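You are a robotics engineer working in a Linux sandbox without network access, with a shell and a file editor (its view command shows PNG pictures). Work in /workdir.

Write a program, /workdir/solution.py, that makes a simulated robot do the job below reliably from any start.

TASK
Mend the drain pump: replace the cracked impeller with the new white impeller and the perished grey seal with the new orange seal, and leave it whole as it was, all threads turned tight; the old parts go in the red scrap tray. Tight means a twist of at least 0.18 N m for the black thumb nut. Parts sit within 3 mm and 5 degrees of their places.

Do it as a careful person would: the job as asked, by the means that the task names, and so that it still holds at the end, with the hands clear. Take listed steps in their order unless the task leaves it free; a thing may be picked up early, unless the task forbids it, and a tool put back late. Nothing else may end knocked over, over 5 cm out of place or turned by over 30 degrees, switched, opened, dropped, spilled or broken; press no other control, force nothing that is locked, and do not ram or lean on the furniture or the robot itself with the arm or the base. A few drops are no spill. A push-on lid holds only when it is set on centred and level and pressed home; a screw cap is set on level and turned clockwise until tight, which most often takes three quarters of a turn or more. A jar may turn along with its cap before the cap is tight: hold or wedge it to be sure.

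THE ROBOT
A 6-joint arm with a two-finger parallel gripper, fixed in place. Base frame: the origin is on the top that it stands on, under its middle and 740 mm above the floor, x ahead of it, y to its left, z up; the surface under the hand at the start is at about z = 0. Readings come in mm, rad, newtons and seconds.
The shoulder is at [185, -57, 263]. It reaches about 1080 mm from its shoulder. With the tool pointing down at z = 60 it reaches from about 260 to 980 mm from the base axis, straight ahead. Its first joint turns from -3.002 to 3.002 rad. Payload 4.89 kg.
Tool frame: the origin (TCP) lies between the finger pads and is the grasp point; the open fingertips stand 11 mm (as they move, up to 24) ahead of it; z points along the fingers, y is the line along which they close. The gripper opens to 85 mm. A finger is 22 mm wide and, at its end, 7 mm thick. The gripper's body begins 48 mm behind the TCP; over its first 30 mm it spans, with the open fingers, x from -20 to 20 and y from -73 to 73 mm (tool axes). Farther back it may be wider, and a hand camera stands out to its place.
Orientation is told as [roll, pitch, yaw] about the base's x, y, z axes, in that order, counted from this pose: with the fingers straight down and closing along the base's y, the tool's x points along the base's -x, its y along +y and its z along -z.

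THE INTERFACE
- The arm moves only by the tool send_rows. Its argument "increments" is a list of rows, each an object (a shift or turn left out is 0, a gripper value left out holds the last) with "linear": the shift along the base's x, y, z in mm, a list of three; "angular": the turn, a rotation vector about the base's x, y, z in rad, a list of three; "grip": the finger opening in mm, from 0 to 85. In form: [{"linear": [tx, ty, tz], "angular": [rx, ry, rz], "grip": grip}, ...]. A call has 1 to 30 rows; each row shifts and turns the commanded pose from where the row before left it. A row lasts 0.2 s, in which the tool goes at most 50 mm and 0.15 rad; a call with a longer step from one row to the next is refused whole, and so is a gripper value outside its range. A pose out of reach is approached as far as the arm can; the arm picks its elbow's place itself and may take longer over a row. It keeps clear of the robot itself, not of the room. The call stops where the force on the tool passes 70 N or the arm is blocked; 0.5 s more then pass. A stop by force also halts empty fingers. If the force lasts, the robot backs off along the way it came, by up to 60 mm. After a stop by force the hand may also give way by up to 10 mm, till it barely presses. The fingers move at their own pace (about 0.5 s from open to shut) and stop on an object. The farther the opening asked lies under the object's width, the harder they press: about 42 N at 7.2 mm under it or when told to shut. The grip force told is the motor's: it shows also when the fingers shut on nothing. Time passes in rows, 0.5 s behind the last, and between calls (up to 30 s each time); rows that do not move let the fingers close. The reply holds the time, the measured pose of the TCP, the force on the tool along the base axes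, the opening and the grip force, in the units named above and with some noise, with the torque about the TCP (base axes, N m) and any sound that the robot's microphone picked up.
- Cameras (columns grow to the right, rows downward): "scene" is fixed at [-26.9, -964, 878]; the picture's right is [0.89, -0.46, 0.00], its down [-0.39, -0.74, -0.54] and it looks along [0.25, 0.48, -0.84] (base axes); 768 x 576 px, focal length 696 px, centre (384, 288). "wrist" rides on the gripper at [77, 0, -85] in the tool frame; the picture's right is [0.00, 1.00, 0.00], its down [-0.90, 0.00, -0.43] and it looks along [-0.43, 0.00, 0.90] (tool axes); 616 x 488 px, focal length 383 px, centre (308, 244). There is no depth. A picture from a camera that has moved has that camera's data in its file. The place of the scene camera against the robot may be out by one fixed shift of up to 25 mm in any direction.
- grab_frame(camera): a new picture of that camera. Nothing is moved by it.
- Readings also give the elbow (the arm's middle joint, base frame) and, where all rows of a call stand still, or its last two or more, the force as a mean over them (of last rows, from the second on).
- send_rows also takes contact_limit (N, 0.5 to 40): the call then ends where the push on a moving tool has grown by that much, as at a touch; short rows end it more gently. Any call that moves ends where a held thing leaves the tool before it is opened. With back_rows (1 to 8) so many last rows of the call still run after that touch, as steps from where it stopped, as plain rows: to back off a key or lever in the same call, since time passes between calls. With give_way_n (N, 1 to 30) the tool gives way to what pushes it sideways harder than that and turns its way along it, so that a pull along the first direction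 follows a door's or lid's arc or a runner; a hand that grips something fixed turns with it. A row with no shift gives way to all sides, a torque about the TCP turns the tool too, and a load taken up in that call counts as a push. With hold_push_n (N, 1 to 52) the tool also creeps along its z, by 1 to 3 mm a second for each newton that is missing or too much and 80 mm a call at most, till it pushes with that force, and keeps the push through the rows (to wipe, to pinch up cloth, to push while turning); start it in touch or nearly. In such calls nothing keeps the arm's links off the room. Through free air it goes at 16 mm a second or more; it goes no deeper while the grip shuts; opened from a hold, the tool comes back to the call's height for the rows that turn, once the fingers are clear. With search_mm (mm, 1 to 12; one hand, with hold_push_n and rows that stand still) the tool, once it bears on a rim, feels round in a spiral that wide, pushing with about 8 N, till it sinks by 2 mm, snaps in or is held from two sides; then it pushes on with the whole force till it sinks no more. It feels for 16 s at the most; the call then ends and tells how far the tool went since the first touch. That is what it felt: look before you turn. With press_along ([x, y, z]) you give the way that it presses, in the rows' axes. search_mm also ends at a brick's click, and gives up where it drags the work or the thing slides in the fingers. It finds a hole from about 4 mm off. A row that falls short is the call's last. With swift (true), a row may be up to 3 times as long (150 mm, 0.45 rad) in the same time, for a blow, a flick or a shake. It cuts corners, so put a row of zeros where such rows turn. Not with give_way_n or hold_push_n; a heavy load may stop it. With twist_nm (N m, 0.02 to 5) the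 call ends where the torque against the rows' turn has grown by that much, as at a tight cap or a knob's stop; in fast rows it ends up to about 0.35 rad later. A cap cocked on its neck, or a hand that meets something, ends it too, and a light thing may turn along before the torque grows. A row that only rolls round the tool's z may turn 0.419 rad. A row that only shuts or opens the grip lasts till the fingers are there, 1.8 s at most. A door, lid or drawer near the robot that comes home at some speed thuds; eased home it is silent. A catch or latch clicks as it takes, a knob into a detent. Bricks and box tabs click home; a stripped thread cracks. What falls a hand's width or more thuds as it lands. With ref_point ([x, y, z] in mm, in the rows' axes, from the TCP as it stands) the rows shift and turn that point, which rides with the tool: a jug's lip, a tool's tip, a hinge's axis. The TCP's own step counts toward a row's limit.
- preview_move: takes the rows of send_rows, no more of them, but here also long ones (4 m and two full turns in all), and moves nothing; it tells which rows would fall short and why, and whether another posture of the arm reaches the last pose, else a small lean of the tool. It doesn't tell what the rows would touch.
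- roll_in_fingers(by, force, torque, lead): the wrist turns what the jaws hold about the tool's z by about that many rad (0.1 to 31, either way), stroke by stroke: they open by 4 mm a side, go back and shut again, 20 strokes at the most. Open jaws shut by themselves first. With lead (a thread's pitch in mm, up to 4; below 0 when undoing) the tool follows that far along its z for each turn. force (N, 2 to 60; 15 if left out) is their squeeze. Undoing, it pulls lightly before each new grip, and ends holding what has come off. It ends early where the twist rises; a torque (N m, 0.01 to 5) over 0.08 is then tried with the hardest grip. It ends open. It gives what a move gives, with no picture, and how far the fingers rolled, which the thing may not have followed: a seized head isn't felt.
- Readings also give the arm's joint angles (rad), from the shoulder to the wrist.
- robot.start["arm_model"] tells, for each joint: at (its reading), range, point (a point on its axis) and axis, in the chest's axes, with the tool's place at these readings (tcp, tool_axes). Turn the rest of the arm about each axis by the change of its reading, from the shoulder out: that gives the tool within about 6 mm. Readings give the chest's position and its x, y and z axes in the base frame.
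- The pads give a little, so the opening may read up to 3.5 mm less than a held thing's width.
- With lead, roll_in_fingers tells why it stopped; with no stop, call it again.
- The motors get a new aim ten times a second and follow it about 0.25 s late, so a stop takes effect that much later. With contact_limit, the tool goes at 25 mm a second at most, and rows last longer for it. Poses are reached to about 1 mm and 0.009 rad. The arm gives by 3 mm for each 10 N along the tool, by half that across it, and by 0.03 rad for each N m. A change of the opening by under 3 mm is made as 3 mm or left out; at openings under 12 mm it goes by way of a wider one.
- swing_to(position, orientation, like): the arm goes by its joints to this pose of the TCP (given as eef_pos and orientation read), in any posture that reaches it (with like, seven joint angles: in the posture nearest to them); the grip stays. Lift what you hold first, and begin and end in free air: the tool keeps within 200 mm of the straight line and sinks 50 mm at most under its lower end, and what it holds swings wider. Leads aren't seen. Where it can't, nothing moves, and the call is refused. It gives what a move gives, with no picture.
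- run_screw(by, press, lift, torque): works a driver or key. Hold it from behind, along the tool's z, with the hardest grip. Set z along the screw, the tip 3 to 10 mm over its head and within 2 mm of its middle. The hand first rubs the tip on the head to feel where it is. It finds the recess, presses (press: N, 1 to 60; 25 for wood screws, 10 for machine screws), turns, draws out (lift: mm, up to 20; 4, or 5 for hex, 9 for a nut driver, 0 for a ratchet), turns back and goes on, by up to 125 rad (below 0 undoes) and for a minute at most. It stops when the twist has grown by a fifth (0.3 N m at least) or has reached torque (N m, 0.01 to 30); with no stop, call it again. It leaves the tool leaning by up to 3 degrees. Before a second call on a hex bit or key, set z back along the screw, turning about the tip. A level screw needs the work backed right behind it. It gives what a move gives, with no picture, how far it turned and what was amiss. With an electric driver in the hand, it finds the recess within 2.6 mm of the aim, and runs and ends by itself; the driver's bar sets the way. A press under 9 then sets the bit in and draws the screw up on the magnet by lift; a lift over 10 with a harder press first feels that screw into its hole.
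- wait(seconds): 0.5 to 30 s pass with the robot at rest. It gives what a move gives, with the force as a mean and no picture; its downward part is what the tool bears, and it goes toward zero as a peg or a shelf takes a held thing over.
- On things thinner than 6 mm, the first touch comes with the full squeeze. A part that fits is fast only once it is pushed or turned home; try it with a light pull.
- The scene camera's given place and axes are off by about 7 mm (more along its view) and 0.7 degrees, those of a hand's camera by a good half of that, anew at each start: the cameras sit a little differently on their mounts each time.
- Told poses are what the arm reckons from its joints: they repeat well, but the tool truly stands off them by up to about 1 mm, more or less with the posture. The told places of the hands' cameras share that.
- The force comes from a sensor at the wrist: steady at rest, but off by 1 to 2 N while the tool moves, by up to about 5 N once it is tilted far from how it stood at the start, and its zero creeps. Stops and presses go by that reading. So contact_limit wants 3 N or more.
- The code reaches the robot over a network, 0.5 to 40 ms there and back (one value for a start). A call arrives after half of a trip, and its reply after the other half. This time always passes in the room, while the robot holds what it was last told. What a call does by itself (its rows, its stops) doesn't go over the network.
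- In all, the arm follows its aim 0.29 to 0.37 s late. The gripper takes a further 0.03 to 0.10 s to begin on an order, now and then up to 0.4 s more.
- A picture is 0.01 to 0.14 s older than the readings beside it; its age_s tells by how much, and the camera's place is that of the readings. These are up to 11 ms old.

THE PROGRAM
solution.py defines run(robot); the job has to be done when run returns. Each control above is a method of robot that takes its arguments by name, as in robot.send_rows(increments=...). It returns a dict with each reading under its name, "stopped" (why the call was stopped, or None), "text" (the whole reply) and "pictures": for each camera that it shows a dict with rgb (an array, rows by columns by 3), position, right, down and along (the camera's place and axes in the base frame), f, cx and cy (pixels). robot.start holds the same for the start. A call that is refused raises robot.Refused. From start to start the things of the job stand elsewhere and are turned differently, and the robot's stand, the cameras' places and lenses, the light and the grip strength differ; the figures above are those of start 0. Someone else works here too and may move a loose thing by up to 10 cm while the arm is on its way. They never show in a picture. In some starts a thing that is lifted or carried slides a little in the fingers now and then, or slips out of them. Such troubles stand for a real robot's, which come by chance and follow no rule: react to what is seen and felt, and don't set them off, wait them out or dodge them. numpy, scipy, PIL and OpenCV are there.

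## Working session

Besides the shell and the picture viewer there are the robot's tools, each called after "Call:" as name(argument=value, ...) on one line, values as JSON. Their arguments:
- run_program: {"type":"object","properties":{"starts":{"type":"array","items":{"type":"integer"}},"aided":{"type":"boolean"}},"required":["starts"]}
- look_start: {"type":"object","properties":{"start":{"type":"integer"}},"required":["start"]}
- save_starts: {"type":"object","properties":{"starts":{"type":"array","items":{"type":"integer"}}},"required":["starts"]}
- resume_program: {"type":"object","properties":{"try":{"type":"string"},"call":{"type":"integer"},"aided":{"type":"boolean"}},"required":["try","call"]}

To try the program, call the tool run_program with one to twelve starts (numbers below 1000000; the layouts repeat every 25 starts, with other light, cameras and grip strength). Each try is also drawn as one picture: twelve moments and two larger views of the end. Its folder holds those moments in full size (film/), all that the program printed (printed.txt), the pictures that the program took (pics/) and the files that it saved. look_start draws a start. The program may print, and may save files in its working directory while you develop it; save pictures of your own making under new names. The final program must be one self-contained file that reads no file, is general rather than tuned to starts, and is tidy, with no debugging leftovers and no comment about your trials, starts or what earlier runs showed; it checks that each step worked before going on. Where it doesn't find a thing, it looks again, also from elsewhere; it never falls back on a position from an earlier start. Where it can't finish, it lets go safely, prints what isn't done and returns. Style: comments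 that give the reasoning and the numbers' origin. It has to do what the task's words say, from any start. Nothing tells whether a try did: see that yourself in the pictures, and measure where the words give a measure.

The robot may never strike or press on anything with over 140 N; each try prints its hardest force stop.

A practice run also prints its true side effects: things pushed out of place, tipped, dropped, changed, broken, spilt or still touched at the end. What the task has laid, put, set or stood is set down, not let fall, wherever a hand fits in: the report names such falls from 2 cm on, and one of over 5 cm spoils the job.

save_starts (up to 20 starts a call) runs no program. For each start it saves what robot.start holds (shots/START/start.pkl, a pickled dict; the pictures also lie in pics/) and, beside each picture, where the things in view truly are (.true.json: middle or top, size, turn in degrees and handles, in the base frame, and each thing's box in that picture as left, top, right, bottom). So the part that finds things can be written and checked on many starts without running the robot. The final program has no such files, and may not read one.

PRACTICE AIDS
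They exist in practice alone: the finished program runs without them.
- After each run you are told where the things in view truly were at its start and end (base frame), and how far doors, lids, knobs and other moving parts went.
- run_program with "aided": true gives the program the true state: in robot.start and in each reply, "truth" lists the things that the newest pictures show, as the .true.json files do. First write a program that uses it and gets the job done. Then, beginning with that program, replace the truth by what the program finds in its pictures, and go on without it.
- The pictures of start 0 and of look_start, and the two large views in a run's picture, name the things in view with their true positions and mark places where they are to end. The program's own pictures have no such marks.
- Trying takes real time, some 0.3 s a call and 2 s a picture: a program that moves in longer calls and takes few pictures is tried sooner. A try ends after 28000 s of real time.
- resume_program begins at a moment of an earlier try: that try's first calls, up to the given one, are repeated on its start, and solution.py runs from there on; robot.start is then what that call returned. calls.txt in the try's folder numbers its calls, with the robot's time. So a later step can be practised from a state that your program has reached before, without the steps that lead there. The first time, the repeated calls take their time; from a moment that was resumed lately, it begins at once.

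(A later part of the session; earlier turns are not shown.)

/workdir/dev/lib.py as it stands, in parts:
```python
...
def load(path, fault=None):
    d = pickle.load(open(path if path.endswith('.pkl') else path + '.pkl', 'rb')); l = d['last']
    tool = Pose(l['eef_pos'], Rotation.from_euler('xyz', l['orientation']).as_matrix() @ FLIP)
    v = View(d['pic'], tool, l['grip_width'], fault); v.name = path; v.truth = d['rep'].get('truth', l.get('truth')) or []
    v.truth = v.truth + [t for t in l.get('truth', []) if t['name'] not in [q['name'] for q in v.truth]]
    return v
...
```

```bash
cd /workdir && cat src/g_job.py
```

```text
PITCHES = (-0.62, 1.05)  # near the ground; beyond the first the camera is too low, beyond the second the wrist
STANDOFF = 35.0  # from here the camera sees a part whole, and the fingertips are clear of it


class Handling(Cell):
    """Takes parts up and sets them down, wherever and however they lie."""

    def __init__(self, robot):
        super().__init__(robot)
        self.scrap = [self.old_impeller, self.old_seal]
        self.tried = []  # the poses chosen so far in this step

    def room_for(self, tools, grasp, scene, own=None):
        """The first of these poses at which the hand touches nothing, and the gap it leaves to other things."""
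        for tool in tools:
            middles, radii = self.arm.balls(tool, grasp.opening, grasp.width)
            # A fingertip's corner stands 1.5 mm out of its ball.
            if np.min(middles[:, 2] - radii - self.ground.height(middles, radii - 2)) < 2.5:
                continue
            if own and np.min(own.gaps(middles) - radii) < 0.5:
                continue
            # The hand comes down from above, and then goes along its fingers.
            back = -STANDOFF * tool.R[:, 2]
            way = middles + np.array([0 * back, back / 4, back / 2, back, back + 30 * UP, back + 60 * UP])[:, None]
            gap = np.min(scene.gaps(way.reshape(-1, 3)).reshape(len(way), -1) - radii)
            # The leaflet leans back by half its height; the chart has its foot up to two cells too near.
            beside = 0.9 * (self.ground.chart.at(self.ground.free, middles) + 8 + 0.5 * middles[:, 2])
            gap = min(gap, np.min(np.maximum(beside, middles[:, 2] - LEAFLET) - radii))
            if gap > 1:
                return tool, min(gap, 15)
        return None, 0

    def best(self, options, margin=np.zeros(6)):
        """Of (cost, pose, ...) options, the cheapest that is in reach even when shifted by the margin."""
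        def cost(option):
            own, tool = option[:2]
            again = sum(np.linalg.norm(tool.p - old.p) < 30 and tool.angle_to(old) < 0.4 for old in self.tried)
            return own + 0.5 * abs(self.arm.roll_at(tool) - self.arm.roll) + 15 * again

        for option in sorted(options, key=cost):
            tool = option[1]
            off_stops = abs(self.arm.roll_at(tool)) < ROLL - 0.3 * tool.lean
            if off_stops and self.arm.reaches(tool.moved(margin), self.clear()):
                self.tried.append(tool)
                return option[1:]
        return None

    def grasp_options(self, part):
        """The ways to take a loose part. The hand should lean little, and be able to stand the part upright."""
        scene, own = self.scene(part), Shape().plus(part.shape, part.pose)
        for rank, grasp in enumerate(part.grasps):
            for yaw, pitch in itertools.product(grasp.yaws, np.arange(-20, 22) * 0.15):
                aim = part.pose * grasp.tool(yaw, pitch)
                if aim.lean > PITCHES[1]:
                    continue
                # Where the fingers have no room, they may grip higher up or off their middle.
                tools = (aim.raised(up) * Pose([off, 0, 0]) for off in (0, -6, 6) for up in np.arange(0, 11, 1.5))
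                biting = (tool for tool in tools if grasp.bite(tool.inverse() * part.pose) > 1.5)
                tool, gap = self.room_for(biting, grasp, scene, own)
                if tool:
                    cost = 40 * tool.lean + np.linalg.norm(tool.p - aim.p) + 10 * rank - gap
                    if part not in self.scrap:
                        cost += 80 * abs(pitch - np.clip(pitch, *PITCHES))
                        cost += 30 * (not self.fits_on(part, grasp, tool.inverse() * part.pose))
                    yield cost, tool, grasp

    def fits_on(self, part, grasp, held):
        """Whether a part held so can go on the pump. The chamber goes on one way round only."""
        tool = self.seat(part) * held.inverse()
        right_way = part is not self.chamber or abs(self.arm.roll_at(tool)) < ROLL
        return grasp is part.grasps[0] and tool.lean < 0.25 and right_way

    def pick_up(self, part):
        choice = self.best(self.grasp_options(part))
        if not choice:
            raise Lost(part, "the hand can't get at the")
        tool, grasp = choice
        on_part = part.pose.inverse() * tool
        self.line_up(part, lambda: (part.pose * on_part).ahead(-STANDOFF), grasp.opening)
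        self.close_on(part, grasp, part.pose * on_part, part.pose)

    def close_on(self, part, grasp, tool, pose):
        """From just short of a part: in, shut, check by the width that it is held, and lift it."""
        arm = self.arm
        if arm.lower(tool, up=-tool.R[:, 2]):
            raise Mishap(f'the fingers met something beside the {part.name}')
        # Not all the way at once: fingers that miss would drag along whatever stands beside the part.
        for opening in (max(0, grasp.width - 6), 0):
            arm.grip(opening, 1)
            if abs(arm.opening - grasp.width) > 2.5:
                arm.grip(grasp.opening)
                raise Lost(part, 'the fingers missed the')
        self.lift(part, grasp, pose)

    def lift(self, part, grasp, pose):
        """Draws the part in the fingers straight up, till it is clear of all that guided it."""
        arm, before = self.arm, (part.where, part.pose)
        self.grasp, self.held = grasp, arm.tool.inverse() * pose
        self.held.p[1] -= self.held(grasp.level * UP)[1] + grasp.aside  # the pads centre it
        self.record(part, 'hand')
        self.look()
        if arm.feel(arm.tool.p[2] + 25, 40, 2.5):
            self.let_go(*before)
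            raise Lost(part, 'something holds back the')

    def let_go(self, where, pose=None):
        arm = self.arm
        arm.ease()
        self.record(self.load, where, pose)
        arm.grip(self.grasp.opening - 2)
        arm.creep(arm.tool.ahead(-STANDOFF), 10, 10)

    def laying_options(self, place):
        """The ways to bring the load down on a place, as nearly upright as the hand can turn it."""
        part, scene, square = self.load, self.scene(None), self.held.inverse()
        corners = part.shape.corners
        pitch = math.atan2(self.held.R[0, 2], -self.held.R[2, 2])
        for yaw, share in itertools.product(AROUND, (1, 0.8, 0.5, 0)):
            tip = share * np.clip(pitch, *PITCHES) - pitch
            axes = turn(yaw * UP) @ turn(tip * square.R[:, 1])
            x, y, _ = place - axes @ (part.top / 2 * UP)
            aim = Pose([x, y, place[2] + corners[:, 2].min() - (corners @ axes[2]).min()], axes) * square
            tool, gap = self.room_for((aim.raised(up) for up in np.arange(0, 11, 2)), self.grasp, scene)
            if tool:
                yield 40 * tool.lean + (45 if part in self.scrap else 80) * abs(tip) + tool.p[2] - aim.p[2] - gap, tool

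    def set_down(self, pose, where):
        """Lowers the load till it rests, at about this pose; opens, and looks how it has come to lie."""
        arm, part, goal = self.arm, self.load, pose * self.held.inverse()
        # A part that hangs askew swings level before it is felt.
        if not (arm.lower(goal.raised(2.5), 3) or arm.feel(goal.p[2] - 28)) or arm.tool.p[2] > goal.p[2] + 10:
            raise Mishap(f"the {part.name} didn't come to rest where it should")
        self.let_go(where, pose)
        if pose.tilt > 0.05 or not self.follow(part, self.look()):
            self.locate(part)

    def free_places(self):
        """Places that are bare and level and leave room round the load, the nearest to the pump first."""
        chart, need = self.ground.chart, 75 if self.load is self.chamber else 30
        gap = np.minimum(self.ground.bare - need, self.ground.room - 90)
        for shape, pose in self.bodies(None):
            gap = np.minimum(gap, -chart.depth(chart.hull(pose(shape.corners))) - need - 40)
        reach = chart.away(self.arm.hub)
        # The hand moves most freely at middling reach, and well ahead of the mast behind the arm.
        cramped = np.max([400 - reach, reach - 750, self.arm.hub[0] + 50 - chart.xy[..., 0], 0 * reach], 0)
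        cost = chart.away(self.pump.pose.p) + 10 * np.maximum(0, -gap) + 3 * cramped + 1e4 * (reach < 340)
        for tool in self.tried:
            cost += 300 * (chart.away(tool.p) < 50)
        return [np.r_[xy, self.ground.height(xy)] for xy in chart.peaks(-cost, -1e4, 40, 30)]

    def park(self):
        """Sets the load down on a free place, to be fetched later."""
        for place in self.free_places():
            # It should stay in reach if it ends up a little nearer to the robot.
            choice = self.best(sorted(self.laying_options(place), key=lambda o: o[0])[:8],
                               np.r_[25 * unit(self.arm.hub - place[:2]), -15, 0, 0, 0])
            if choice:
                pose = choice[0] * self.held
                self.arm.travel(choice[0].raised(25), self.clear())
                self.look()
                return self.set_down(pose, 'loose')
        raise Mishap(f'there is no place in reach for the {self.load.name}')

    def lay_in_tray(self, along):
        """Lays the load in the tray, this far along it."""
        choice = self.best(self.laying_options(self.tray.pose([along, 0, TRAY_FLOOR])))
        if not choice:
            raise Mishap('the scrap tray is out of reach')
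        in_tray = self.tray.pose.inverse() * choice[0] * self.held
        self.line_up(self.tray, lambda: (self.tray.pose * in_tray * self.held.inverse()).ahead(-120))
        self.arm.creep((self.tray.pose * in_tray * self.held.inverse()).ahead(-50), 5, 10)
        self.set_down(self.tray.pose * in_tray, 'tray')

    def fetch(self, part):
        """Gets a part into the hand so that it can go on. One that has tipped is stood up first, in stages."""
        for _ in range(6):
            if part.where == 'loose':
                self.pick_up(part)
            if self.fits_on(part, self.grasp, self.held):
                return
            self.park()
        raise Mishap(f"the {part.name} doesn't stay upright")


STROKE = 2 * ROLL  # what the wrist turns in one go


class Job(Handling):
    """The repair, step by step."""

    def over_pump(self, poses, across=False):
        """Of these poses the one whose fingers stay clear of the studs, with the least wrist roll."""
        def cost(tool):
            off_line = abs(math.sin(tool.yaw - self.pump.pose.yaw - across * PI / 2))
            roll = self.arm.roll_at(tool)
            # Of two that are as good the nearer wins, or the hand would swing to and fro between them.
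            return 10 * off_line + abs(roll) + 0.1 * abs(roll - self.arm.roll) + 100 * (abs(roll) > 3)
        return min(poses, key=cost)

    def over_shaft(self, z):
        return self.over_pump(hand(self.pump.pose.p, z, self.pump.pose.yaw + half) for half in (0, PI))

    def grasp_at(self, part, pose):
        grasp = part.grasps[0]
        return self.over_pump((pose * grasp.tool(yaw) for yaw in grasp.yaws), part is self.chamber)

    def view_of(self, part):
        """A close picture of the chamber or the impeller on the pump."""
        return self.line_up(self.pump, lambda: self.grasp_at(part, self.seat(part)).raised(40), part.grasps[0].opening)

    def askew(self, part, pose):
        """Whether a part on the pump is turned from its place by over 3.5 degrees, of the 5 allowed."""
        return part.period > 0 and abs(wrap(pose.yaw - self.pump.pose.yaw, part.period)) > math.radians(3.5)

    # The nuts

    def at_nut(self, nut, roll, risen):
        return self.arm.rolled(self.seat(nut).p, EAR + risen + nut.grasps[0].tool(0).p[2], roll)

    def reach_nut(self, nut, roll):
        """Brings the open fingers round a nut on its stud. Gives how high over the ear it stands."""
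        view = self.line_up(self.pump, lambda: self.at_nut(nut, roll, STANDOFF), nut.grasps[0].opening)
        risen = np.clip(self.on_seat(nut, view).p[2] - EAR, 0, THREAD)
        if self.arm.lower(self.at_nut(nut, roll, risen)):
            raise Mishap(f'the fingers met something beside the {nut.name}')
        return risen

    def regrip(self, nut, roll, risen, hard=False):
        """Opens, rolls the wrist back and takes the nut anew."""
        arm, grasp = self.arm, nut.grasps[0]
        if arm.opening < grasp.width + 5:
            arm.grip(grasp.opening - 3)
        if abs(arm.roll - roll) > 0.1:
            arm.spin(arm.roll - roll)
        arm.settle(self.at_nut(nut, roll, risen))
        arm.grip(0 if hard else grasp.width - 2.3)
        if abs(arm.opening - grasp.width) > 1.8:
            raise Lost(nut, 'the fingers missed the')

    def threaded(self):
        """A light pull on the nut in the fingers: tells whether its thread holds it."""
        holds = self.arm.feel(self.arm.tool.p[2] + 5, 4, 1.0)
        if holds:
            self.arm.ease()
        return holds

    def unscrew(self, nut):
        arm, risen = self.arm, self.reach_nut(nut, ROLL)
        for stroke in range(14):
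            self.regrip(nut, ROLL, risen, hard=stroke == 0)
            arm.spin(STROKE, LEAD)
            risen = min(THREAD, risen + LEAD * STROKE / (2 * PI))
            held = arm.tool.inverse() * self.seat(nut).raised(risen)
            if risen == THREAD and not self.threaded():
                arm.grip(0)
                return self.lift(nut, nut.grasps[0], arm.tool * held)
        raise Mishap(f"the {nut.name} doesn't come off its stud")

    def run_down(self, nut):
        """Starts a nut on its thread and runs it down to 0.1 mm over the ear: alone, it would lever the chamber up."""
        arm, risen, caught = self.arm, self.reach_nut(nut, -ROLL), False
        if risen > THREAD - 2:  # the picture tells the height only so well; from the top, the turns can be counted
            risen = THREAD
        for _ in range(13):
            self.regrip(nut, -ROLL, risen)
            if not caught:
                arm.send([{'linear': [0, 0, -1]}])  # 3 N, for the thread to take
            stroke = np.clip((risen - 0.1) / LEAD * 2 * PI, 0.1, STROKE)
            free = arm.spin(-stroke, LEAD, twist_nm=0.15)
            caught = caught or self.threaded()
            if not caught:
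                arm.feel(arm.tool.p[2] - 8)
                continue
            risen -= LEAD * stroke / (2 * PI)
            if stroke < STROKE or not free:
                return arm.grip(nut.grasps[0].opening)
        raise Mishap(f"the {nut.name}'s thread doesn't take")

    def wrench(self, nut):
        """Turns a nut finger tight. It goes bit by bit and reads the twist at rest, as a jerk can set off a stop.

        The pads slip on the knurl at 0.5 to 0.7 N m, by the grip's strength. Where they slip early, the
        nut must have resisted with 0.3 N m, well over the 0.18 asked for, through 2 rad of the hand's turn.
        """
        arm, step, resisted = self.arm, 0.07, 0.0
        self.reach_nut(nut, -ROLL)
        zero = arm.twist
        for _ in range(8):
            self.regrip(nut, -ROLL, -1, hard=True)
            for _ in range(int(STROKE / step)):
                arm.spin(-step)
                resisted += step * (arm.twist - zero > 0.3)
                if arm.twist - zero > 0.55 or resisted > 2:
                    return arm.grip(nut.grasps[0].opening)
        raise Mishap(f'the {nut.name} turns on and on')

    def tighten(self):
        """The first nut is tried again at the end, when the second has drawn the chamber down."""
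        for nut in self.nuts + self.nuts[:1]:
            self.wrench(nut)

    # Taking the pump apart

    def lift_off(self, part):
        """Takes the chamber or the impeller from its seat."""
        pose = self.on_seat(part, self.view_of(part))
        pose = pose.at_height(part.seat.p[2] + np.clip(pose.p[2] - part.seat.p[2], 0, part.proud))
        self.close_on(part, part.grasps[0], self.grasp_at(part, pose), pose)

    def pull_seal(self, seal):
        """Seated, the seal leaves no wall to take: it is first drawn up by its outside."""
        arm, grasp = self.arm, seal.grasps[0]
        for squeeze in (50, 48, 45, None):
            pose = self.on_seat(seal, self.line_up(self.pump, lambda: self.over_shaft(145), 68))
            if pose.p[2] > FLANGE + 5.5:
                break
            if squeeze is None or arm.lower(self.over_shaft(FLANGE + 1.5 + tip_ahead(56))):
                raise Mishap(f"the {seal.name} doesn't come up")
            arm.grip(squeeze, 1)
            top = arm.tool.p[2] + FLANGE + seal.proud - 0.5 - pose.p[2]
            for _ in range(12):
                if arm.tool.p[2] > top - 0.5:
                    break
                arm.send([{'linear': [0, 0, min(2.5, top - arm.tool.p[2] + 0.3)]}, STILL, STILL])
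            arm.ease()
            arm.grip(68)
        tool = self.grasp_at(seal, upright(pose.p, pose.p[2], self.pump.pose.yaw))
        arm.go(tool.at_height(arm.tool.p[2]), grasp.opening)
        self.close_on(seal, grasp, tool, pose)

    def take_off(self, part):
        if part in self.nuts:
            self.unscrew(part)
        elif part is self.old_seal:
            self.pull_seal(part)
        else:
            self.lift_off(part)

    # Putting it together

    def insert(self, part, meets):
        """Lowers the load onto its seat and lets go. It could first catch with its origin at this height."""
        arm, rests = self.arm, part.seat.p[2] + part.proud
        turns = np.arange(0, 2 * PI - 0.1, part.period or PI / 12)

        def goal(z):
            seats = (self.seat(part).at_height(z).moved([0, 0, 0, 0, 0, angle]) for angle in turns)
            return self.over_pump(seat * self.held.inverse() for seat in seats)

        def sunk():
            return (arm.tool * self.held).p[2] < rests + 3

        for attempt in range(4):
            self.line_up(self.pump, lambda: goal(meets + 14))
            if not arm.lower(goal(meets + 2), 3):
                arm.feel(goal(rests - 4).p[2], step=1.2)
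            if not sunk() and attempt > 0:
                arm.send([STILL] * 5, hold_push_n=8, search_mm=3)
            if sunk():
                if part is self.chamber:
                    arm.press(10)
                return self.let_go('pump')
            arm.go(goal(meets + 14))
        self.park()  # it may sit otherwise than it seems to, so it is taken anew
        raise Mishap(f"the {part.name} doesn't go onto its place")

    def press_home(self, part, opening):
        """Pushes a part home with the fingertips, and checks by their height that it went."""
        arm, home = self.arm, part.seat.p[2] + part.top + tip_ahead(opening)
        self.on_seat(part, self.line_up(self.pump, lambda: self.over_shaft(home + STANDOFF), opening))
        if not arm.lower(self.over_shaft(home + 10), 4):
            arm.feel(home - 3, 6)
        arm.press(47)  # push fits take 45 N at the most
        proud = arm.tool.p[2] - home
        arm.go(self.over_shaft(home + 40))
        if abs(proud) > 2:
            raise Lost(part, "pressing doesn't seat the")

    # The plan

    def put_aside(self, part):
        if part.where == 'pump':
            self.take_off(part)
        elif part.where == 'loose':
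            self.pick_up(part)  # it fell, and may lie in the way
        self.park()

    def discard(self, part):
        if part.where == 'pump':
            self.take_off(part)
        elif part.where == 'loose':
            self.pick_up(part)
        if part.where == 'hand':
            self.lay_in_tray(28 if part is self.old_seal else -38)
        if part.where != 'tray':
            raise Mishap(f"the {part.name} didn't stay in the tray")

    def put_on(self, part):
        if part.where != 'pump':
            self.fetch(part)
            self.insert(part, {self.new_seal: BOSS, self.new_impeller: SHAFT, self.chamber: 115}.get(part, STUD_TOP))
        # A part may roll in the fingers at the last, and the chamber also sinks with its ears beside the studs.
        if part.period and self.askew(part, self.on_seat(part, self.view_of(part))):
            self.lift_off(part)
            raise Mishap(f'the {part.name} went on askew')
        if part in self.nuts:
            self.run_down(part)
        elif part is not self.chamber:
            self.press_home(part, 42 if part is self.new_seal else 0)

    def inspect(self):
        """A last close look: the chamber and both nuts must be down on their seats."""
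        view = self.view_of(self.chamber)
        for part in [self.chamber] + self.nuts:
            pose = self.on_seat(part, view)
            if abs(pose.p[2] - part.seat.p[2]) > 3 or self.askew(part, pose):
                raise Unfinished(f"the {part.name} doesn't sit as it should")

    def steps(self):
        yield 'find the pump and the new parts', self.calibrate, ()
        for part in self.nuts + [self.chamber]:
            yield f'take off the {part.name}', self.put_aside, (part,)
        for part in self.scrap:
            yield f'lay the {part.name} in the tray', self.discard, (part,)
        for part in [self.new_seal, self.new_impeller, self.chamber] + self.nuts:
            yield f'fit the {part.name}', self.put_on, (part,)
        yield 'tighten the nuts', self.tighten, ()
        yield 'check the pump', self.inspect, ()

    def withdraw(self):
        """Frees the hand from whatever it touches, and lifts it clear."""
        if not self.load:
            self.arm.grip(min(85, self.arm.opening + 6))
        self.arm.rise(self.clear())

    def recover(self, trouble):
        self.withdraw()
        if isinstance(trouble, Lost):
            (self.locate if trouble.thing in self.parts else self.search)(trouble.thing)
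        elif self.ground:
            self.survey()

    def persist(self, step, args):
        """Does a step. After a mishap it looks how things stand, and goes on from there."""
        self.tried, trouble = [], None
        for _ in range(8):
            try:
                if trouble:
                    self.recover(trouble)
                return step(*args)
            except Dropped:
                trouble = Lost(self.load, 'the fingers lost the')
                self.record(self.load, 'loose', self.arm.tool * self.held)
            except Mishap as mishap:
                trouble = mishap
            print(f'Mishap: {trouble}.')
        raise Unfinished(trouble)

    def leave(self):
        """Sets down what the hand still holds, on a free place or else right where it is, and clears off."""
        with contextlib.suppress(Mishap, Unfinished):
            if self.load:
                self.park()
        with contextlib.suppress(Mishap):
            if self.load:
                self.arm.feel(0, 5, 5)
                self.let_go('loose')
        self.load, self.arm.carrying = None, False
        with contextlib.suppress(Mishap):
            self.withdraw()
            self.arm.rise(300)


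def run(robot):
    job = Job(robot)
    steps = list(job.steps())
    try:
        while steps:
            job.persist(*steps[0][1:])
            del steps[0]
        print('The pump is mended.')
    except Unfinished as trouble:
        print(f'Stopped: {trouble}. Not done: ' + '; '.join(step[0] for step in steps) + '.')
    job.leave()
```

```bash
cd /workdir && ls runs/038_start85 runs/038_start85/pics | head -150 | tr '\n' ' '; echo; ls runs/038_start85/pics | wc -l; cat dev/trace.py; cat dev/build.sh; cat dev/mont.py; cat dev/h1.py
```

```text
runs/038_start85: calls.txt film film.png pics printed.txt solution.py  runs/038_start85/pics: 000_scene.json 000_scene.png 000_wrist.json 000_wrist.png 001_scene.json 001_scene.png 003_wrist.json 003_wrist.png 006_wrist.json 006_wrist.png 008_wrist.json 008_wrist.png 011_wrist.json 011_wrist.png 013_wrist.json 013_wrist.png 017_wrist.json 017_wrist.png 019_wrist.json 019_wrist.png 022_wrist.json 022_wrist.png 024_wrist.json 024_wrist.png 029_wrist.json 029_wrist.png 085_wrist.json 085_wrist.png 092_wrist.json 092_wrist.png 102_wrist.json 102_wrist.png 108_wrist.json 108_wrist.png 159_wrist.json 159_wrist.png 166_wrist.json 166_wrist.png 175_wrist.json 175_wrist.png 179_wrist.json 179_wrist.png 186_wrist.json 186_wrist.png 225_wrist.json 225_wrist.png 233_wrist.json 233_wrist.png 238_wrist.json 238_wrist.png 244_wrist.json 244_wrist.png 250_wrist.json 250_wrist.png 260_wrist.json 260_wrist.png 265_wrist.json 265_wrist.png 276_wrist.json 276_wrist.png 284_wrist.json 284_wrist.png 290_wrist.json 290_wrist.png 300_wrist.json 300_wrist.png 305_wrist.json 305_wrist.png 312_wrist.json 312_wrist.png 317_wrist.json 317_wrist.png 329_wrist.json 329_wrist.png 353_wrist.json 353_wrist.png 359_wrist.json 359_wrist.png 365_wrist.json 365_wrist.png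 374_wrist.json 374_wrist.png 377_wrist.json 377_wrist.png 394_wrist.json 394_wrist.png 401_wrist.json 401_wrist.png 407_wrist.json 407_wrist.png 409_wrist.json 409_wrist.png 411_wrist.json 411_wrist.png 413_wrist.json 413_wrist.png 416_wrist.json 416_wrist.png 418_wrist.json 418_wrist.png 420_wrist.json 420_wrist.png 422_wrist.json 422_wrist.png 435_wrist.json 435_wrist.png 437_wrist.json 437_wrist.png 439_wrist.json 439_wrist.png 441_wrist.json 441_wrist.png 443_wrist.json 443_wrist.png 448_wrist.json 448_wrist.png 450_wrist.json 450_wrist.png 452_wrist.json 452_wrist.png 454_wrist.json 454_wrist.png 469_wrist.json 469_wrist.png 471_wrist.json 471_wrist.png 473_wrist.json 473_wrist.png 475_wrist.json 475_wrist.png 477_wrist.json 477_wrist.png 481_wrist.json 481_wrist.png 483_wrist.json 483_wrist.png 485_wrist.json 485_wrist.png 487_wrist.json 487_wrist.png 503_wrist.json 
284


# ---- development tracing (not part of the final program) ----
import functools, pickle, time, traceback, os
cv2.setNumThreads(1)
_T0 = time.time(); _LOG = open('log.txt', 'a', buffering=1); _D = [0]; _N = [0]; _TRUTH = {}; _CLK = [0.0]; _JOB = [None]
def _f(x):
    if isinstance(x, Pose): return '<%.1f %.1f %.1f y%.3f l%.3f>' % (*x.p, x.yaw, min(x.lean, x.tilt) if x.lean < 1.1 or x.tilt < 1.1 else x.tilt) + ("v" if x.lean < 1.1 else "")
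    if isinstance(x, Thing): return x.name
    if isinstance(x, (float, np.floating)): return '%.2f' % x
    if isinstance(x, np.ndarray): return str(np.round(x, 2).tolist()) if x.size < 8 else 'arr'
    if isinstance(x, (tuple, list)): return '(' + ', '.join(_f(q) for q in x[:6]) + ')'
    if isinstance(x, (str, int, bool, np.bool_)) or x is None: return str(x)
    return type(x).__name__
def _log(*a): _LOG.write('%4d %6.1f w%4.0f ' % (_N[0], _CLK[0], time.time() - _T0) + ' ' * _D[0] + ' '.join(a) + '\n')
def _wrap(owner, name, enter=True):
    fn = owner[name] if isinstance(owner, dict) else getattr(owner, name)
    @functools.wraps(fn)
    def w(*a, **k):
        args = ' '.join(_f(q) for q in a if not isinstance(q, (Cell, Arm)) and not callable(q) or isinstance(q, Pose))
        if enter: _log('>', name, args)
        _D[0] += enter
        try: r = fn(*a, **k)
        except Exception as e:
            _D[0] -= enter; _log('!', name, repr(e)); raise
        _D[0] -= enter
        if not enter: _log('=', name, args, '->', _f(r))
        elif r is not None: _log('<', name, _f(r))
        return r
    owner.__setitem__(name, w) if isinstance(owner, dict) else setattr(owner, name, w)
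class _Spy:
    def __init__(self, robot): self._r = robot; self.start = robot.start; self.Refused = robot.Refused
    def __getattr__(self, name):
        def call(**k):
            r = getattr(self._r, name)(**k); _N[0] += 1; _CLK[0] = r.get('clock', _CLK[0])
            if name == 'grab_frame':
                j = _JOB[0]
                pickle.dump(dict(n=_N[0], camera=k['camera'], tool=(j.arm.tool.p, j.arm.tool.R), opening=j.arm.opening, fault=j.fault, gains=j.gains, truth=r.get('truth'), load=j.load and j.load.name, held=j.held and (j.held.p, j.held.R)), open('views.pkl', 'ab'))
                _log('. picture', k['camera'])
            elif name == 'preview_move': _log('. preview', str(r.get('would fall short', 'ok'))[:150])
            else:
                extra = {q: v for q, v in r.items() if q not in ('stopped', 'text', 'clock', 'eef_pos', 'orientation', 'contact_force', 'mean force', 'torque', 'grip_width', 'grip_force', 'joint angles', 'elbow', 'chest position', 'chest axes', 'truth', 'pictures', "joints allow a turn about the tool's z of") and not q.startswith('stopped')}
                _log('.', '%dr' % len(k.get('increments', ())), str(r['eef_pos']), str(r['orientation']), 'F' + str(r.get('mean force', r['contact_force'])), 'Tz%.2f g%.1f/%.0f j%.2f' % (r['torque'][2], r['grip_width'], r['grip_force'], r['joint angles'][6]), (r['stopped'] or '')[8:60], str({q: v for q, v in k.items() if q != 'increments'} or ''), str(extra or '')[:300])
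            seen = {}
            for t in r.get('truth') or []:
                seen.setdefault(t['name'], []).append((t.get('centre', t.get('top')), t.get('yaw'), t.get('tilt')))
            for q, v in seen.items():
                new = [x for x in v if x not in _TRUTH.get(q, [])]
                if new: _log('    TRUTH', q, str(new))
                _TRUTH[q] = v if len(v) > 1 or 'nut' not in q else (v + [x for x in _TRUTH.get(q, []) if x not in v])[:2]
            return r
        return call
for _c in (Job, Handling):
    for _n, _v in list(vars(_c).items()):
        if callable(_v) and _n not in ('over_pump', 'over_shaft', 'grasp_at', 'at_nut', '__init__', 'steps', 'persist', 'take_off', 'room_for', 'grasp_options', 'laying_options', 'fits_on'): _wrap(_c, _n)
for _n in ('find_pump', 'calibrate', 'spot', 'search', 'follow', 'line_up', 'check_load', 'record', 'survey', 'locate', 'found', 'on_seat'): _wrap(Cell, _n)
for _n in ('lower', 'feel', 'press', 'ease'): _wrap(Arm, _n)
_fit = fit
_wrap(globals(), 'fit', False); _wrap(globals(), 'sightings', False)
_through = Hunt.through
def _hunt(self, middles):
    global fit
    keep, fit = fit, _fit; t = time.process_time()
    try: r = _through(self, middles)
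    finally: fit = keep
    _log('= hunt', _f(self.pose), _f(self.merit), 'cpu %.0f' % (time.process_time() - t)); return r
Hunt.through = _hunt
_init = Cell.__init__
def _new(self, robot): _JOB[0] = self; _init(self, robot)
Cell.__init__ = _new
_run = run
def run(robot):
    try: _run(_Spy(robot))
    except Exception:
        _LOG.write(traceback.format_exc()); print(traceback.format_exc()[-600:])
    print('t %.0f wall %.0f cpu %.0f calls %d' % (_CLK[0], time.time() - _T0, time.process_time(), _N[0]))
#!/bin/bash
# build.sh [final|extra.py]
cd /workdir
if [ "$1" = final ]; then cat src/*.py > solution.py; else cat src/*.py $1 dev/trace.py > solution.py; fi
python3 -m pyflakes solution.py 2>/dev/null; python3 -c "import runpy,os; os.chdir('/tmp'); runpy.run_path('/workdir/solution.py')"; wc -l solution.py
import sys, cv2, numpy as np
# usage: mont.py out cols scale file[:x0,y0,x1,y1][:r] ...
out, cols, sc = sys.argv[1], int(sys.argv[2]), float(sys.argv[3])
ims = []
for a in sys.argv[4:]:
    parts = a.split(':')
    im = cv2.imread(parts[0])
    for q in parts[1:]:
        if q == 'r': im = im[::-1, ::-1]
        elif q == 'g': im = (255 * (im / 255.) ** 0.55).astype(np.uint8)
        else:
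            x0, y0, x1, y1 = map(int, q.split(',')); im = im[y0:y1, x0:x1]
    ims.append(cv2.resize(np.ascontiguousarray(im), None, fx=sc, fy=sc, interpolation=cv2.INTER_CUBIC if sc > 1 else cv2.INTER_AREA))
h = max(i.shape[0] for i in ims); w = max(i.shape[1] for i in ims)
rows = (len(ims) + cols - 1) // cols
M = np.zeros((rows * h, cols * w, 3), np.uint8)
for k, i in enumerate(ims):
    M[k // cols * h:k // cols * h + i.shape[0], k % cols * w:k % cols * w + i.shape[1]] = i
cv2.imwrite(out, M)

# ---- harness: lets go of the load at random moments ----
import random
_SALT = 1
_H = dict(rng=None, left=None, seen=set(), drops=0)
_lift0 = Handling.lift
def lift(self, part, grasp, pose):
    if _H['rng'] is None: _H['rng'] = random.Random(repr((np.round(self.pump.pose.p / 20), self.robot.start['eef_pos'], _SALT)))
    key = (part.name, self.new_seal.where == 'pump'); first = key not in _H['seen']; _H['seen'].add(key)
    _H['left'] = _H['rng'].randint(4, 38) if _H['rng'].random() < (0.55 if first else 0.05) else None
    return _lift0(self, part, grasp, pose)
Handling.lift = lift
_call0 = Arm.call
def _call(self, rows, **options):
    if self.carrying and _H['left'] is not None and 'hold_push_n' not in options and rows[0].get('linear'):
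        k = _H['left']
        if k < len(rows):
            _H['left'] = None; rows = [dict(r) for r in rows[:k + 3]] + [{}]
            rows[k]['grip'] = min(85, self.opening + 12)
            print('HARNESS drop', _JOB[0].load.name, 'call', _N[0]); _log('HARNESS drop')
            _call0(self, rows[:30], **options); stopped = self.stopped
            _call0(self, [{'grip': 0}, {}]); self.stopped = stopped or 'the held thing left the tool'
            return
        _H['left'] -= len(rows)
    _call0(self, rows, **options)
Arm.call = _call
_steps0 = Job.steps
Job.steps = lambda self: [s for s in _steps0(self) if not s[0].startswith(('tighten', 'check'))]
Job.run_down = lambda self, nut: self.reach_nut(nut, -ROLL) and None
```

```bash
cd /workdir && sed -n 390,520p runs/038_start85/calls.txt | cut -c1-170
```

```text
390 566.6 s send_rows
391 566.6 s grab_frame
392 567.5 s send_rows
393 567.5 s grab_frame
394 568.3 s send_rows
395 568.3 s grab_frame
396 569.2 s send_rows
397 569.2 s grab_frame
398 570.6 s send_rows
399 571.6 s send_rows
400 573.0 s send_rows
401 578.0 s send_rows
402 578.0 s grab_frame
403 581.3 s send_rows
404 581.3 s grab_frame
405 584.5 s send_rows
406 584.5 s grab_frame
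407 587.7 s send_rows
408 587.7 s grab_frame
409 589.0 s preview_move
410 589.0 s preview_move
411 589.0 s preview_move
412 589.1 s preview_move
413 589.1 s preview_move
414 589.1 s preview_move
415 589.1 s preview_move
416 589.1 s preview_move
417 589.1 s preview_move
418 589.1 s preview_move
419 595.7 s send_rows
420 597.1 s send_rows
421 598.7 s send_rows
422 598.7 s grab_frame
423 599.5 s send_rows
424 599.5 s grab_frame
425 600.3 s send_rows
426 600.3 s grab_frame
427 601.2 s send_rows
428 601.2 s grab_frame
429 602.0 s send_rows
430 602.0 s grab_frame
431 603.5 s send_rows
432 604.7 s send_rows
433 609.1 s send_rows
434 609.1 s grab_frame
435 612.3 s send_rows
436 612.3 s grab_frame
437 615.5 s send_rows
438 615.5 s grab_frame
439 618.7 s send_rows
440 618.7 s grab_frame
441 620.0 s preview_move
442 620.0 s preview_move
443 620.0 s preview_move
444 620.0 s preview_move
445 620.0 s preview_move
446 620.0 s preview_move
447 620.0 s preview_move
448 620.0 s preview_move
449 620.0 s preview_move
450 620.0 s preview_move
451 620.0 s preview_move
452 626.2 s send_rows
453 627.2 s send_rows
454 633.5 s send_rows
455 633.5 s grab_frame
456 635.6 s send_rows
457 636.6 s send_rows
458 637.8 s send_rows
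459 639.2 s send_rows
460 640.4 s send_rows
461 640.4 s grab_frame
462 643.8 s send_rows
463 644.0 s preview_move
464 646.2 s send_rows
465 649.2 s send_rows
466 661.8 s send_rows
467 661.8 s grab_frame
468 664.0 s send_rows
469 665.0 s send_rows
470 666.2 s send_rows
471 667.7 s send_rows
472 668.7 s send_rows
473 669.7 s send_rows
474 671.7 s send_rows
475 673.9 s send_rows
476 678.5 s send_rows
477 679.9 s send_rows
478 679.9 s grab_frame
479 683.1 s send_rows
480 683.1 s grab_frame
481 686.3 s send_rows
482 686.3 s grab_frame
483 689.6 s send_rows
484 689.6 s grab_frame
485 697.5 s preview_move
486 697.5 s preview_move
487 697.5 s preview_move
488 697.5 s preview_move
489 697.5 s preview_move
490 697.5 s preview_move
491 697.5 s preview_move
492 697.6 s preview_move
493 697.6 s preview_move
494 697.6 s preview_move
495 697.6 s preview_move
496 697.6 s preview_move
497 697.6 s preview_move
498 697.6 s preview_move
499 697.6 s preview_move
500 697.6 s preview_move
501 697.6 s preview_move
502 697.6 s preview_move
503 697.6 s preview_move
504 697.6 s preview_move
505 697.6 s preview_move
506 697.6 s preview_move
507 697.6 s preview_move
508 697.6 s preview_move
509 697.6 s preview_move
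510 697.6 s preview_move
511 697.6 s preview_move
512 697.6 s preview_move
513 697.6 s preview_move
514 697.6 s preview_move
515 704.0 s send_rows
516 710.0 s send_rows
517 710.0 s grab_frame
518 712.0 s send_rows
519 713.0 s send_rows
520 714.0 s send_rows
```

```bash
cd /workdir && P=runs/038_start85/pics; ls $P/*wrist.png | tail -100 | xargs -n1 basename | cut -c1-3 | tr '\n' ' '; python3 dev/mont.py /tmp/m1.png 4 0.6 $(ls $P/*wrist.png | awk -F/ '{n=substr($NF,1,3)+0; if (n>=720 && n<=800) print}' | head -24); cat dev/x3.py; cat dev/lib.py
```

```text
394 401 407 409 411 413 416 418 420 422 435 437 439 441 443 448 450 452 454 469 471 473 475 477 481 483 485 487 503 509 516 527 529 531 533 567 573 580 594 599 604 609 656 662 669 677 733 739 749 754 759 765 770 775 780 786 788 790 792 794 800 805 810 815 817 819 821 823 826 828 830 832 837 842 847 853 855 857 859 861 863 865 868 870 872 874 876 878 881 883 885 887 889 891 893 895 897 899 901 903 def curve(r, arm, xy, step, n, top=0.45, tag=''):
    out = []
    for k in range(n):
        if abs(arm.roll - step) > 2.95: break
        arm.spin(step, 1.0, 0.06)
        q = nuts(r, xy); out.append('%s:%.2f' % (q and int(q[0]), arm.twist))
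        if arm.twist > top: break
    print(tag, 'z', q and q[1], ' '.join(out), cham(r), flush=True)
    return arm.twist > top
def run(robot):
    cv2.setNumThreads(1)
    r = Spy(robot); job = Job(r); arm = job.arm
    job.spot = lambda *a: True
    job.persist(job.calibrate, ())
    print('start', nuts(r), cham(r))
    spin = arm.spin; out = []
    def traced(*a, **k):
        ok = spin(*a, **k); q = nuts(r, arm.tool.p)
        if arm.opening < 30: out.append('%d/%s:%.2f%s' % (math.degrees(arm.roll + ROLL), q and int(q[0]), arm.twist, '!' * (not ok)))
        return ok
    arm.spin = traced
    for name in ('snug', 'wrench'):
        def w(*a, f=getattr(job, name), name=name):
            v = f(*a); print(name, a[0].name, a[1:], ' '.join(out), '->', nuts(r), cham(r), flush=True); out.clear(); return v
        setattr(job, name, w)
    job.tighten()
    arm.spin = spin
    arm.rise(200)
    for _ in range(4): r.wait(seconds=30); print('waited', nuts(r))
    for i, nut in enumerate(job.nuts[::-1]):
        xy = job.seat(nut).p
        job.reach_nut(nut, 0)
        job.regrip(nut, 0, -1, hard=True); arm.send([STILL] * 10); print('gripped', arm.twist, nuts(r, xy))
        curve(r, arm, xy, -0.03, 32, top=0.5, tag='%d fwd' % i)
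        arm.grip(38)
    arm.rise(220)
import sys, pickle, glob, json, os
src = ''.join(open(f).read() for f in sorted(glob.glob('/workdir/src/[a-g]_*.py')))
exec(compile(src, 'src', 'exec'))
np.set_printoptions(precision=2, suppress=True, linewidth=200)
def load(path, fault=None):
    d = pickle.load(open(path if path.endswith('.pkl') else path + '.pkl', 'rb')); l = d['last']
    tool = Pose(l['eef_pos'], Rotation.from_euler('xyz', l['orientation']).as_matrix() @ FLIP)
    v = View(d['pic'], tool, l['grip_width'], fault); v.name = path; v.truth = d['rep'].get('truth', l.get('truth')) or []
    v.truth = v.truth + [t for t in l.get('truth', []) if t['name'] not in [q['name'] for q in v.truth]]
    return v
def tpose(v, name, z=None):
    t = [t for t in v.truth if name in t['name']][0]
    c = t.get('centre', t.get('top'))
    return upright(c, t['foot_top_z'][0] if z is None else z, math.radians(t['yaw']))
def draw(v, items, sc=3, crop=True, gamma=0.6):
    im = cv2.resize((255 * (v.rgb / 255) ** gamma).astype(np.uint8)[:, :, ::-1], None, fx=sc, fy=sc, interpolation=cv2.INTER_CUBIC)
    allp = []
    for shape, pose in items:
        pts, px, n = v.outline(shape, pose)
        if not len(pts): continue
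        off, st = v.nearest_edges(px, n, 2); allp.append(px)
        for p, o, s in zip(px, off, st):
            col = (0, 255, 0) if abs(o) < 1 and s > 0.7 * CLEAR_EDGE else (0, 0, 255)
            cv2.circle(im, tuple(np.round(((p + 0.5) * sc - 0.5) * 8).astype(int)), 10, col, -1, cv2.LINE_AA, 3)
    if crop and allp:
        a = np.vstack(allp); lo = np.maximum(a.min(0) - 12, 0) * sc; hi = (a.max(0) + 12) * sc
        im = im[int(lo[1]):int(hi[1]), int(lo[0]):int(hi[0])]
    return im
def sheet(ims, cols, out='/tmp/m.png', maxw=1600):
    h = max(i.shape[0] for i in ims); w = max(i.shape[1] for i in ims)
    M = np.zeros(((len(ims) + cols - 1) // cols * h, cols * w, 3), np.uint8)
    for k, i in enumerate(ims): M[k // cols * h:k // cols * h + i.shape[0], k % cols * w:k % cols * w + i.shape[1]] = i
    if M.shape[1] > maxw: M = cv2.resize(M, None, fx=maxw / M.shape[1], fy=maxw / M.shape[1], interpolation=cv2.INTER_AREA)
    cv2.imwrite(out, M)
from PIL import Image
def run_views(run):
    f = open(f'/workdir/runs/{run}/views.pkl', 'rb'); out = {}
    while True:
        try: d = pickle.load(f)
        except EOFError: return out
        out[d['n']] = d
def rview(run, n, meta=None, fault=None):
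    meta = meta or run_views(run); d = meta[n]
    ns = [k for k in sorted(meta) if meta[k].get('camera', 'scene' if k == 1 else 'wrist') == 'wrist']
    files = sorted(glob.glob(f'/workdir/runs/{run}/pics/*_wrist.png'), key=lambda f: int(os.path.basename(f).split('_')[0]))
    p = files[len(files) - len(ns) + ns.index(n)][:-4]
    pic = json.load(open(p + '.json')); pic['rgb'] = np.array(Image.open(p + '.png').convert('RGB'))
    last = meta[max(meta)]
    v = View(pic, Pose(*d['tool']), d['opening'], last['fault'] if fault is None else fault, last['gains']); v.truth = d['truth'] or []; v.meta = d; v.name = p
    return v
NAMES = {'first thumb nut': 'black thumb nut', 'second thumb nut': 'black thumb nut', 'chamber': 'grey pump chamber', 'cracked impeller': 'cracked impeller', 'perished seal': 'perished grey seal', 'new seal': 'new orange seal', 'new impeller': 'new white impeller'}
def dviews(pics): return [View(p, Pose(*t), o, f, g) for p, t, o, f, g in pics]
def dtruth(d, data=None):
    ts = d['truth'].get(NAMES[d['part']], [])
    ts = [t for t in ts if t['centre'][2] < 120]
    if d['part'] == 'second thumb nut':
        first = dtruth(data[[id(q) for q in data].index(id(d)) - 1])
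        ts = sorted(ts, key=lambda t: -np.linalg.norm(np.subtract(t['centre'], first['centre'])))
    return ts[0] if ts else None
```

View /tmp/m1.png

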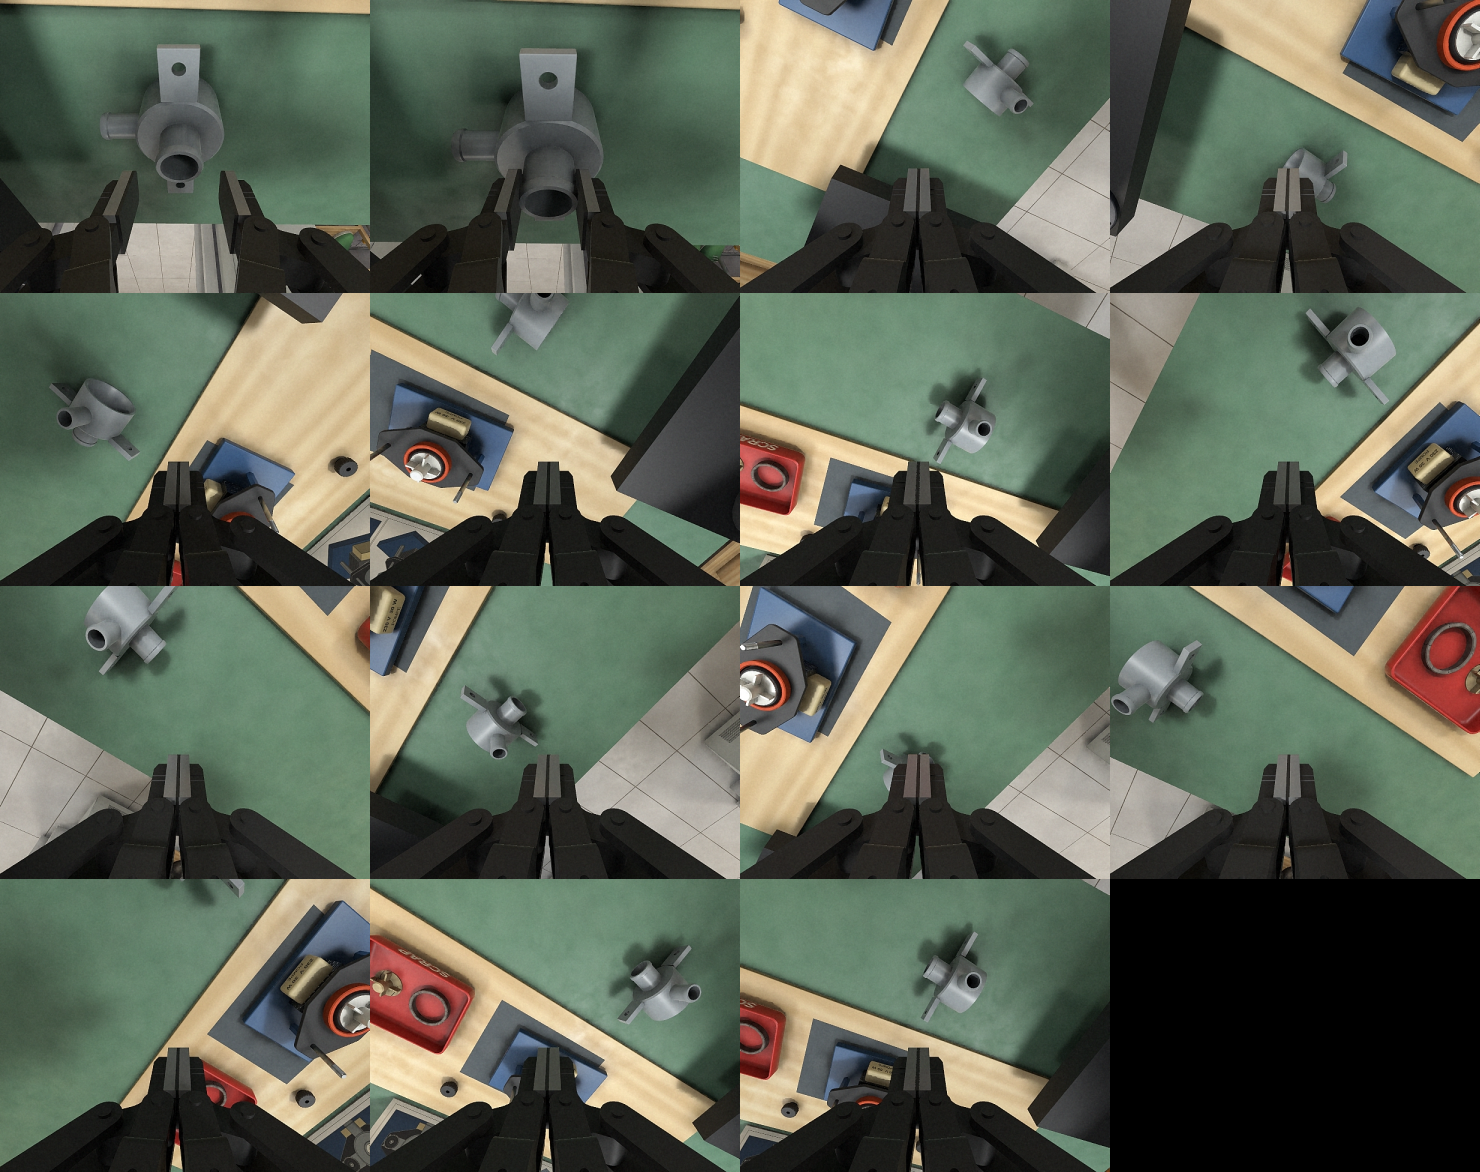

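```bash
cd /workdir && cat > dev/r85.py <<'EOF'
exec(open('/workdir/dev/lib.py').read())
import time
P = '/workdir/runs/038_start85/pics/'
def pic(n, cam='wrist'):
    p = P + '%03d_%s' % (n, cam); d = json.load(open(p + '.json')); d['rgb'] = np.array(Image.open(p + '.png').convert('RGB')); return d
print({k: v for k, v in pic(0).items() if k != 'rgb'})
start = pickle.load(open(glob.glob('/workdir/shots/*/start.pkl')[0], 'rb'))
print(glob.glob('/workdir/shots/*'))
EOF
python3 dev/r85.py
```

```text
{'position': [23.0, -482.4, 504.8], 'right': [-0.0013, 1.0, -0.0012], 'down': [0.9031, 0.0017, 0.4294], 'along': [0.4294, -0.0006, -0.9031], 'f': 382.7, 'cx': 308.0, 'cy': 244.0, 'age_s': 0.043}
['/workdir/shots/3', '/workdir/shots/23', '/workdir/shots/8', '/workdir/shots/5', '/workdir/shots/17', '/workdir/shots/21', '/workdir/shots/9', '/workdir/shots/2', '/workdir/shots/11', '/workdir/shots/13', '/workdir/shots/6', '/workdir/shots/14', '/workdir/shots/19', '/workdir/shots/24', '/workdir/shots/7', '/workdir/shots/0', '/workdir/shots/22', '/workdir/shots/20', '/workdir/shots/10', '/workdir/shots/18', '/workdir/shots/15', '/workdir/shots/12', '/workdir/shots/16', '/workdir/shots/4', '/workdir/shots/1']
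```

Call:
save_starts(starts=[85])

```text
shots/85: start.pkl, pics/000_scene.true.json, pics/000_wrist.true.json
```

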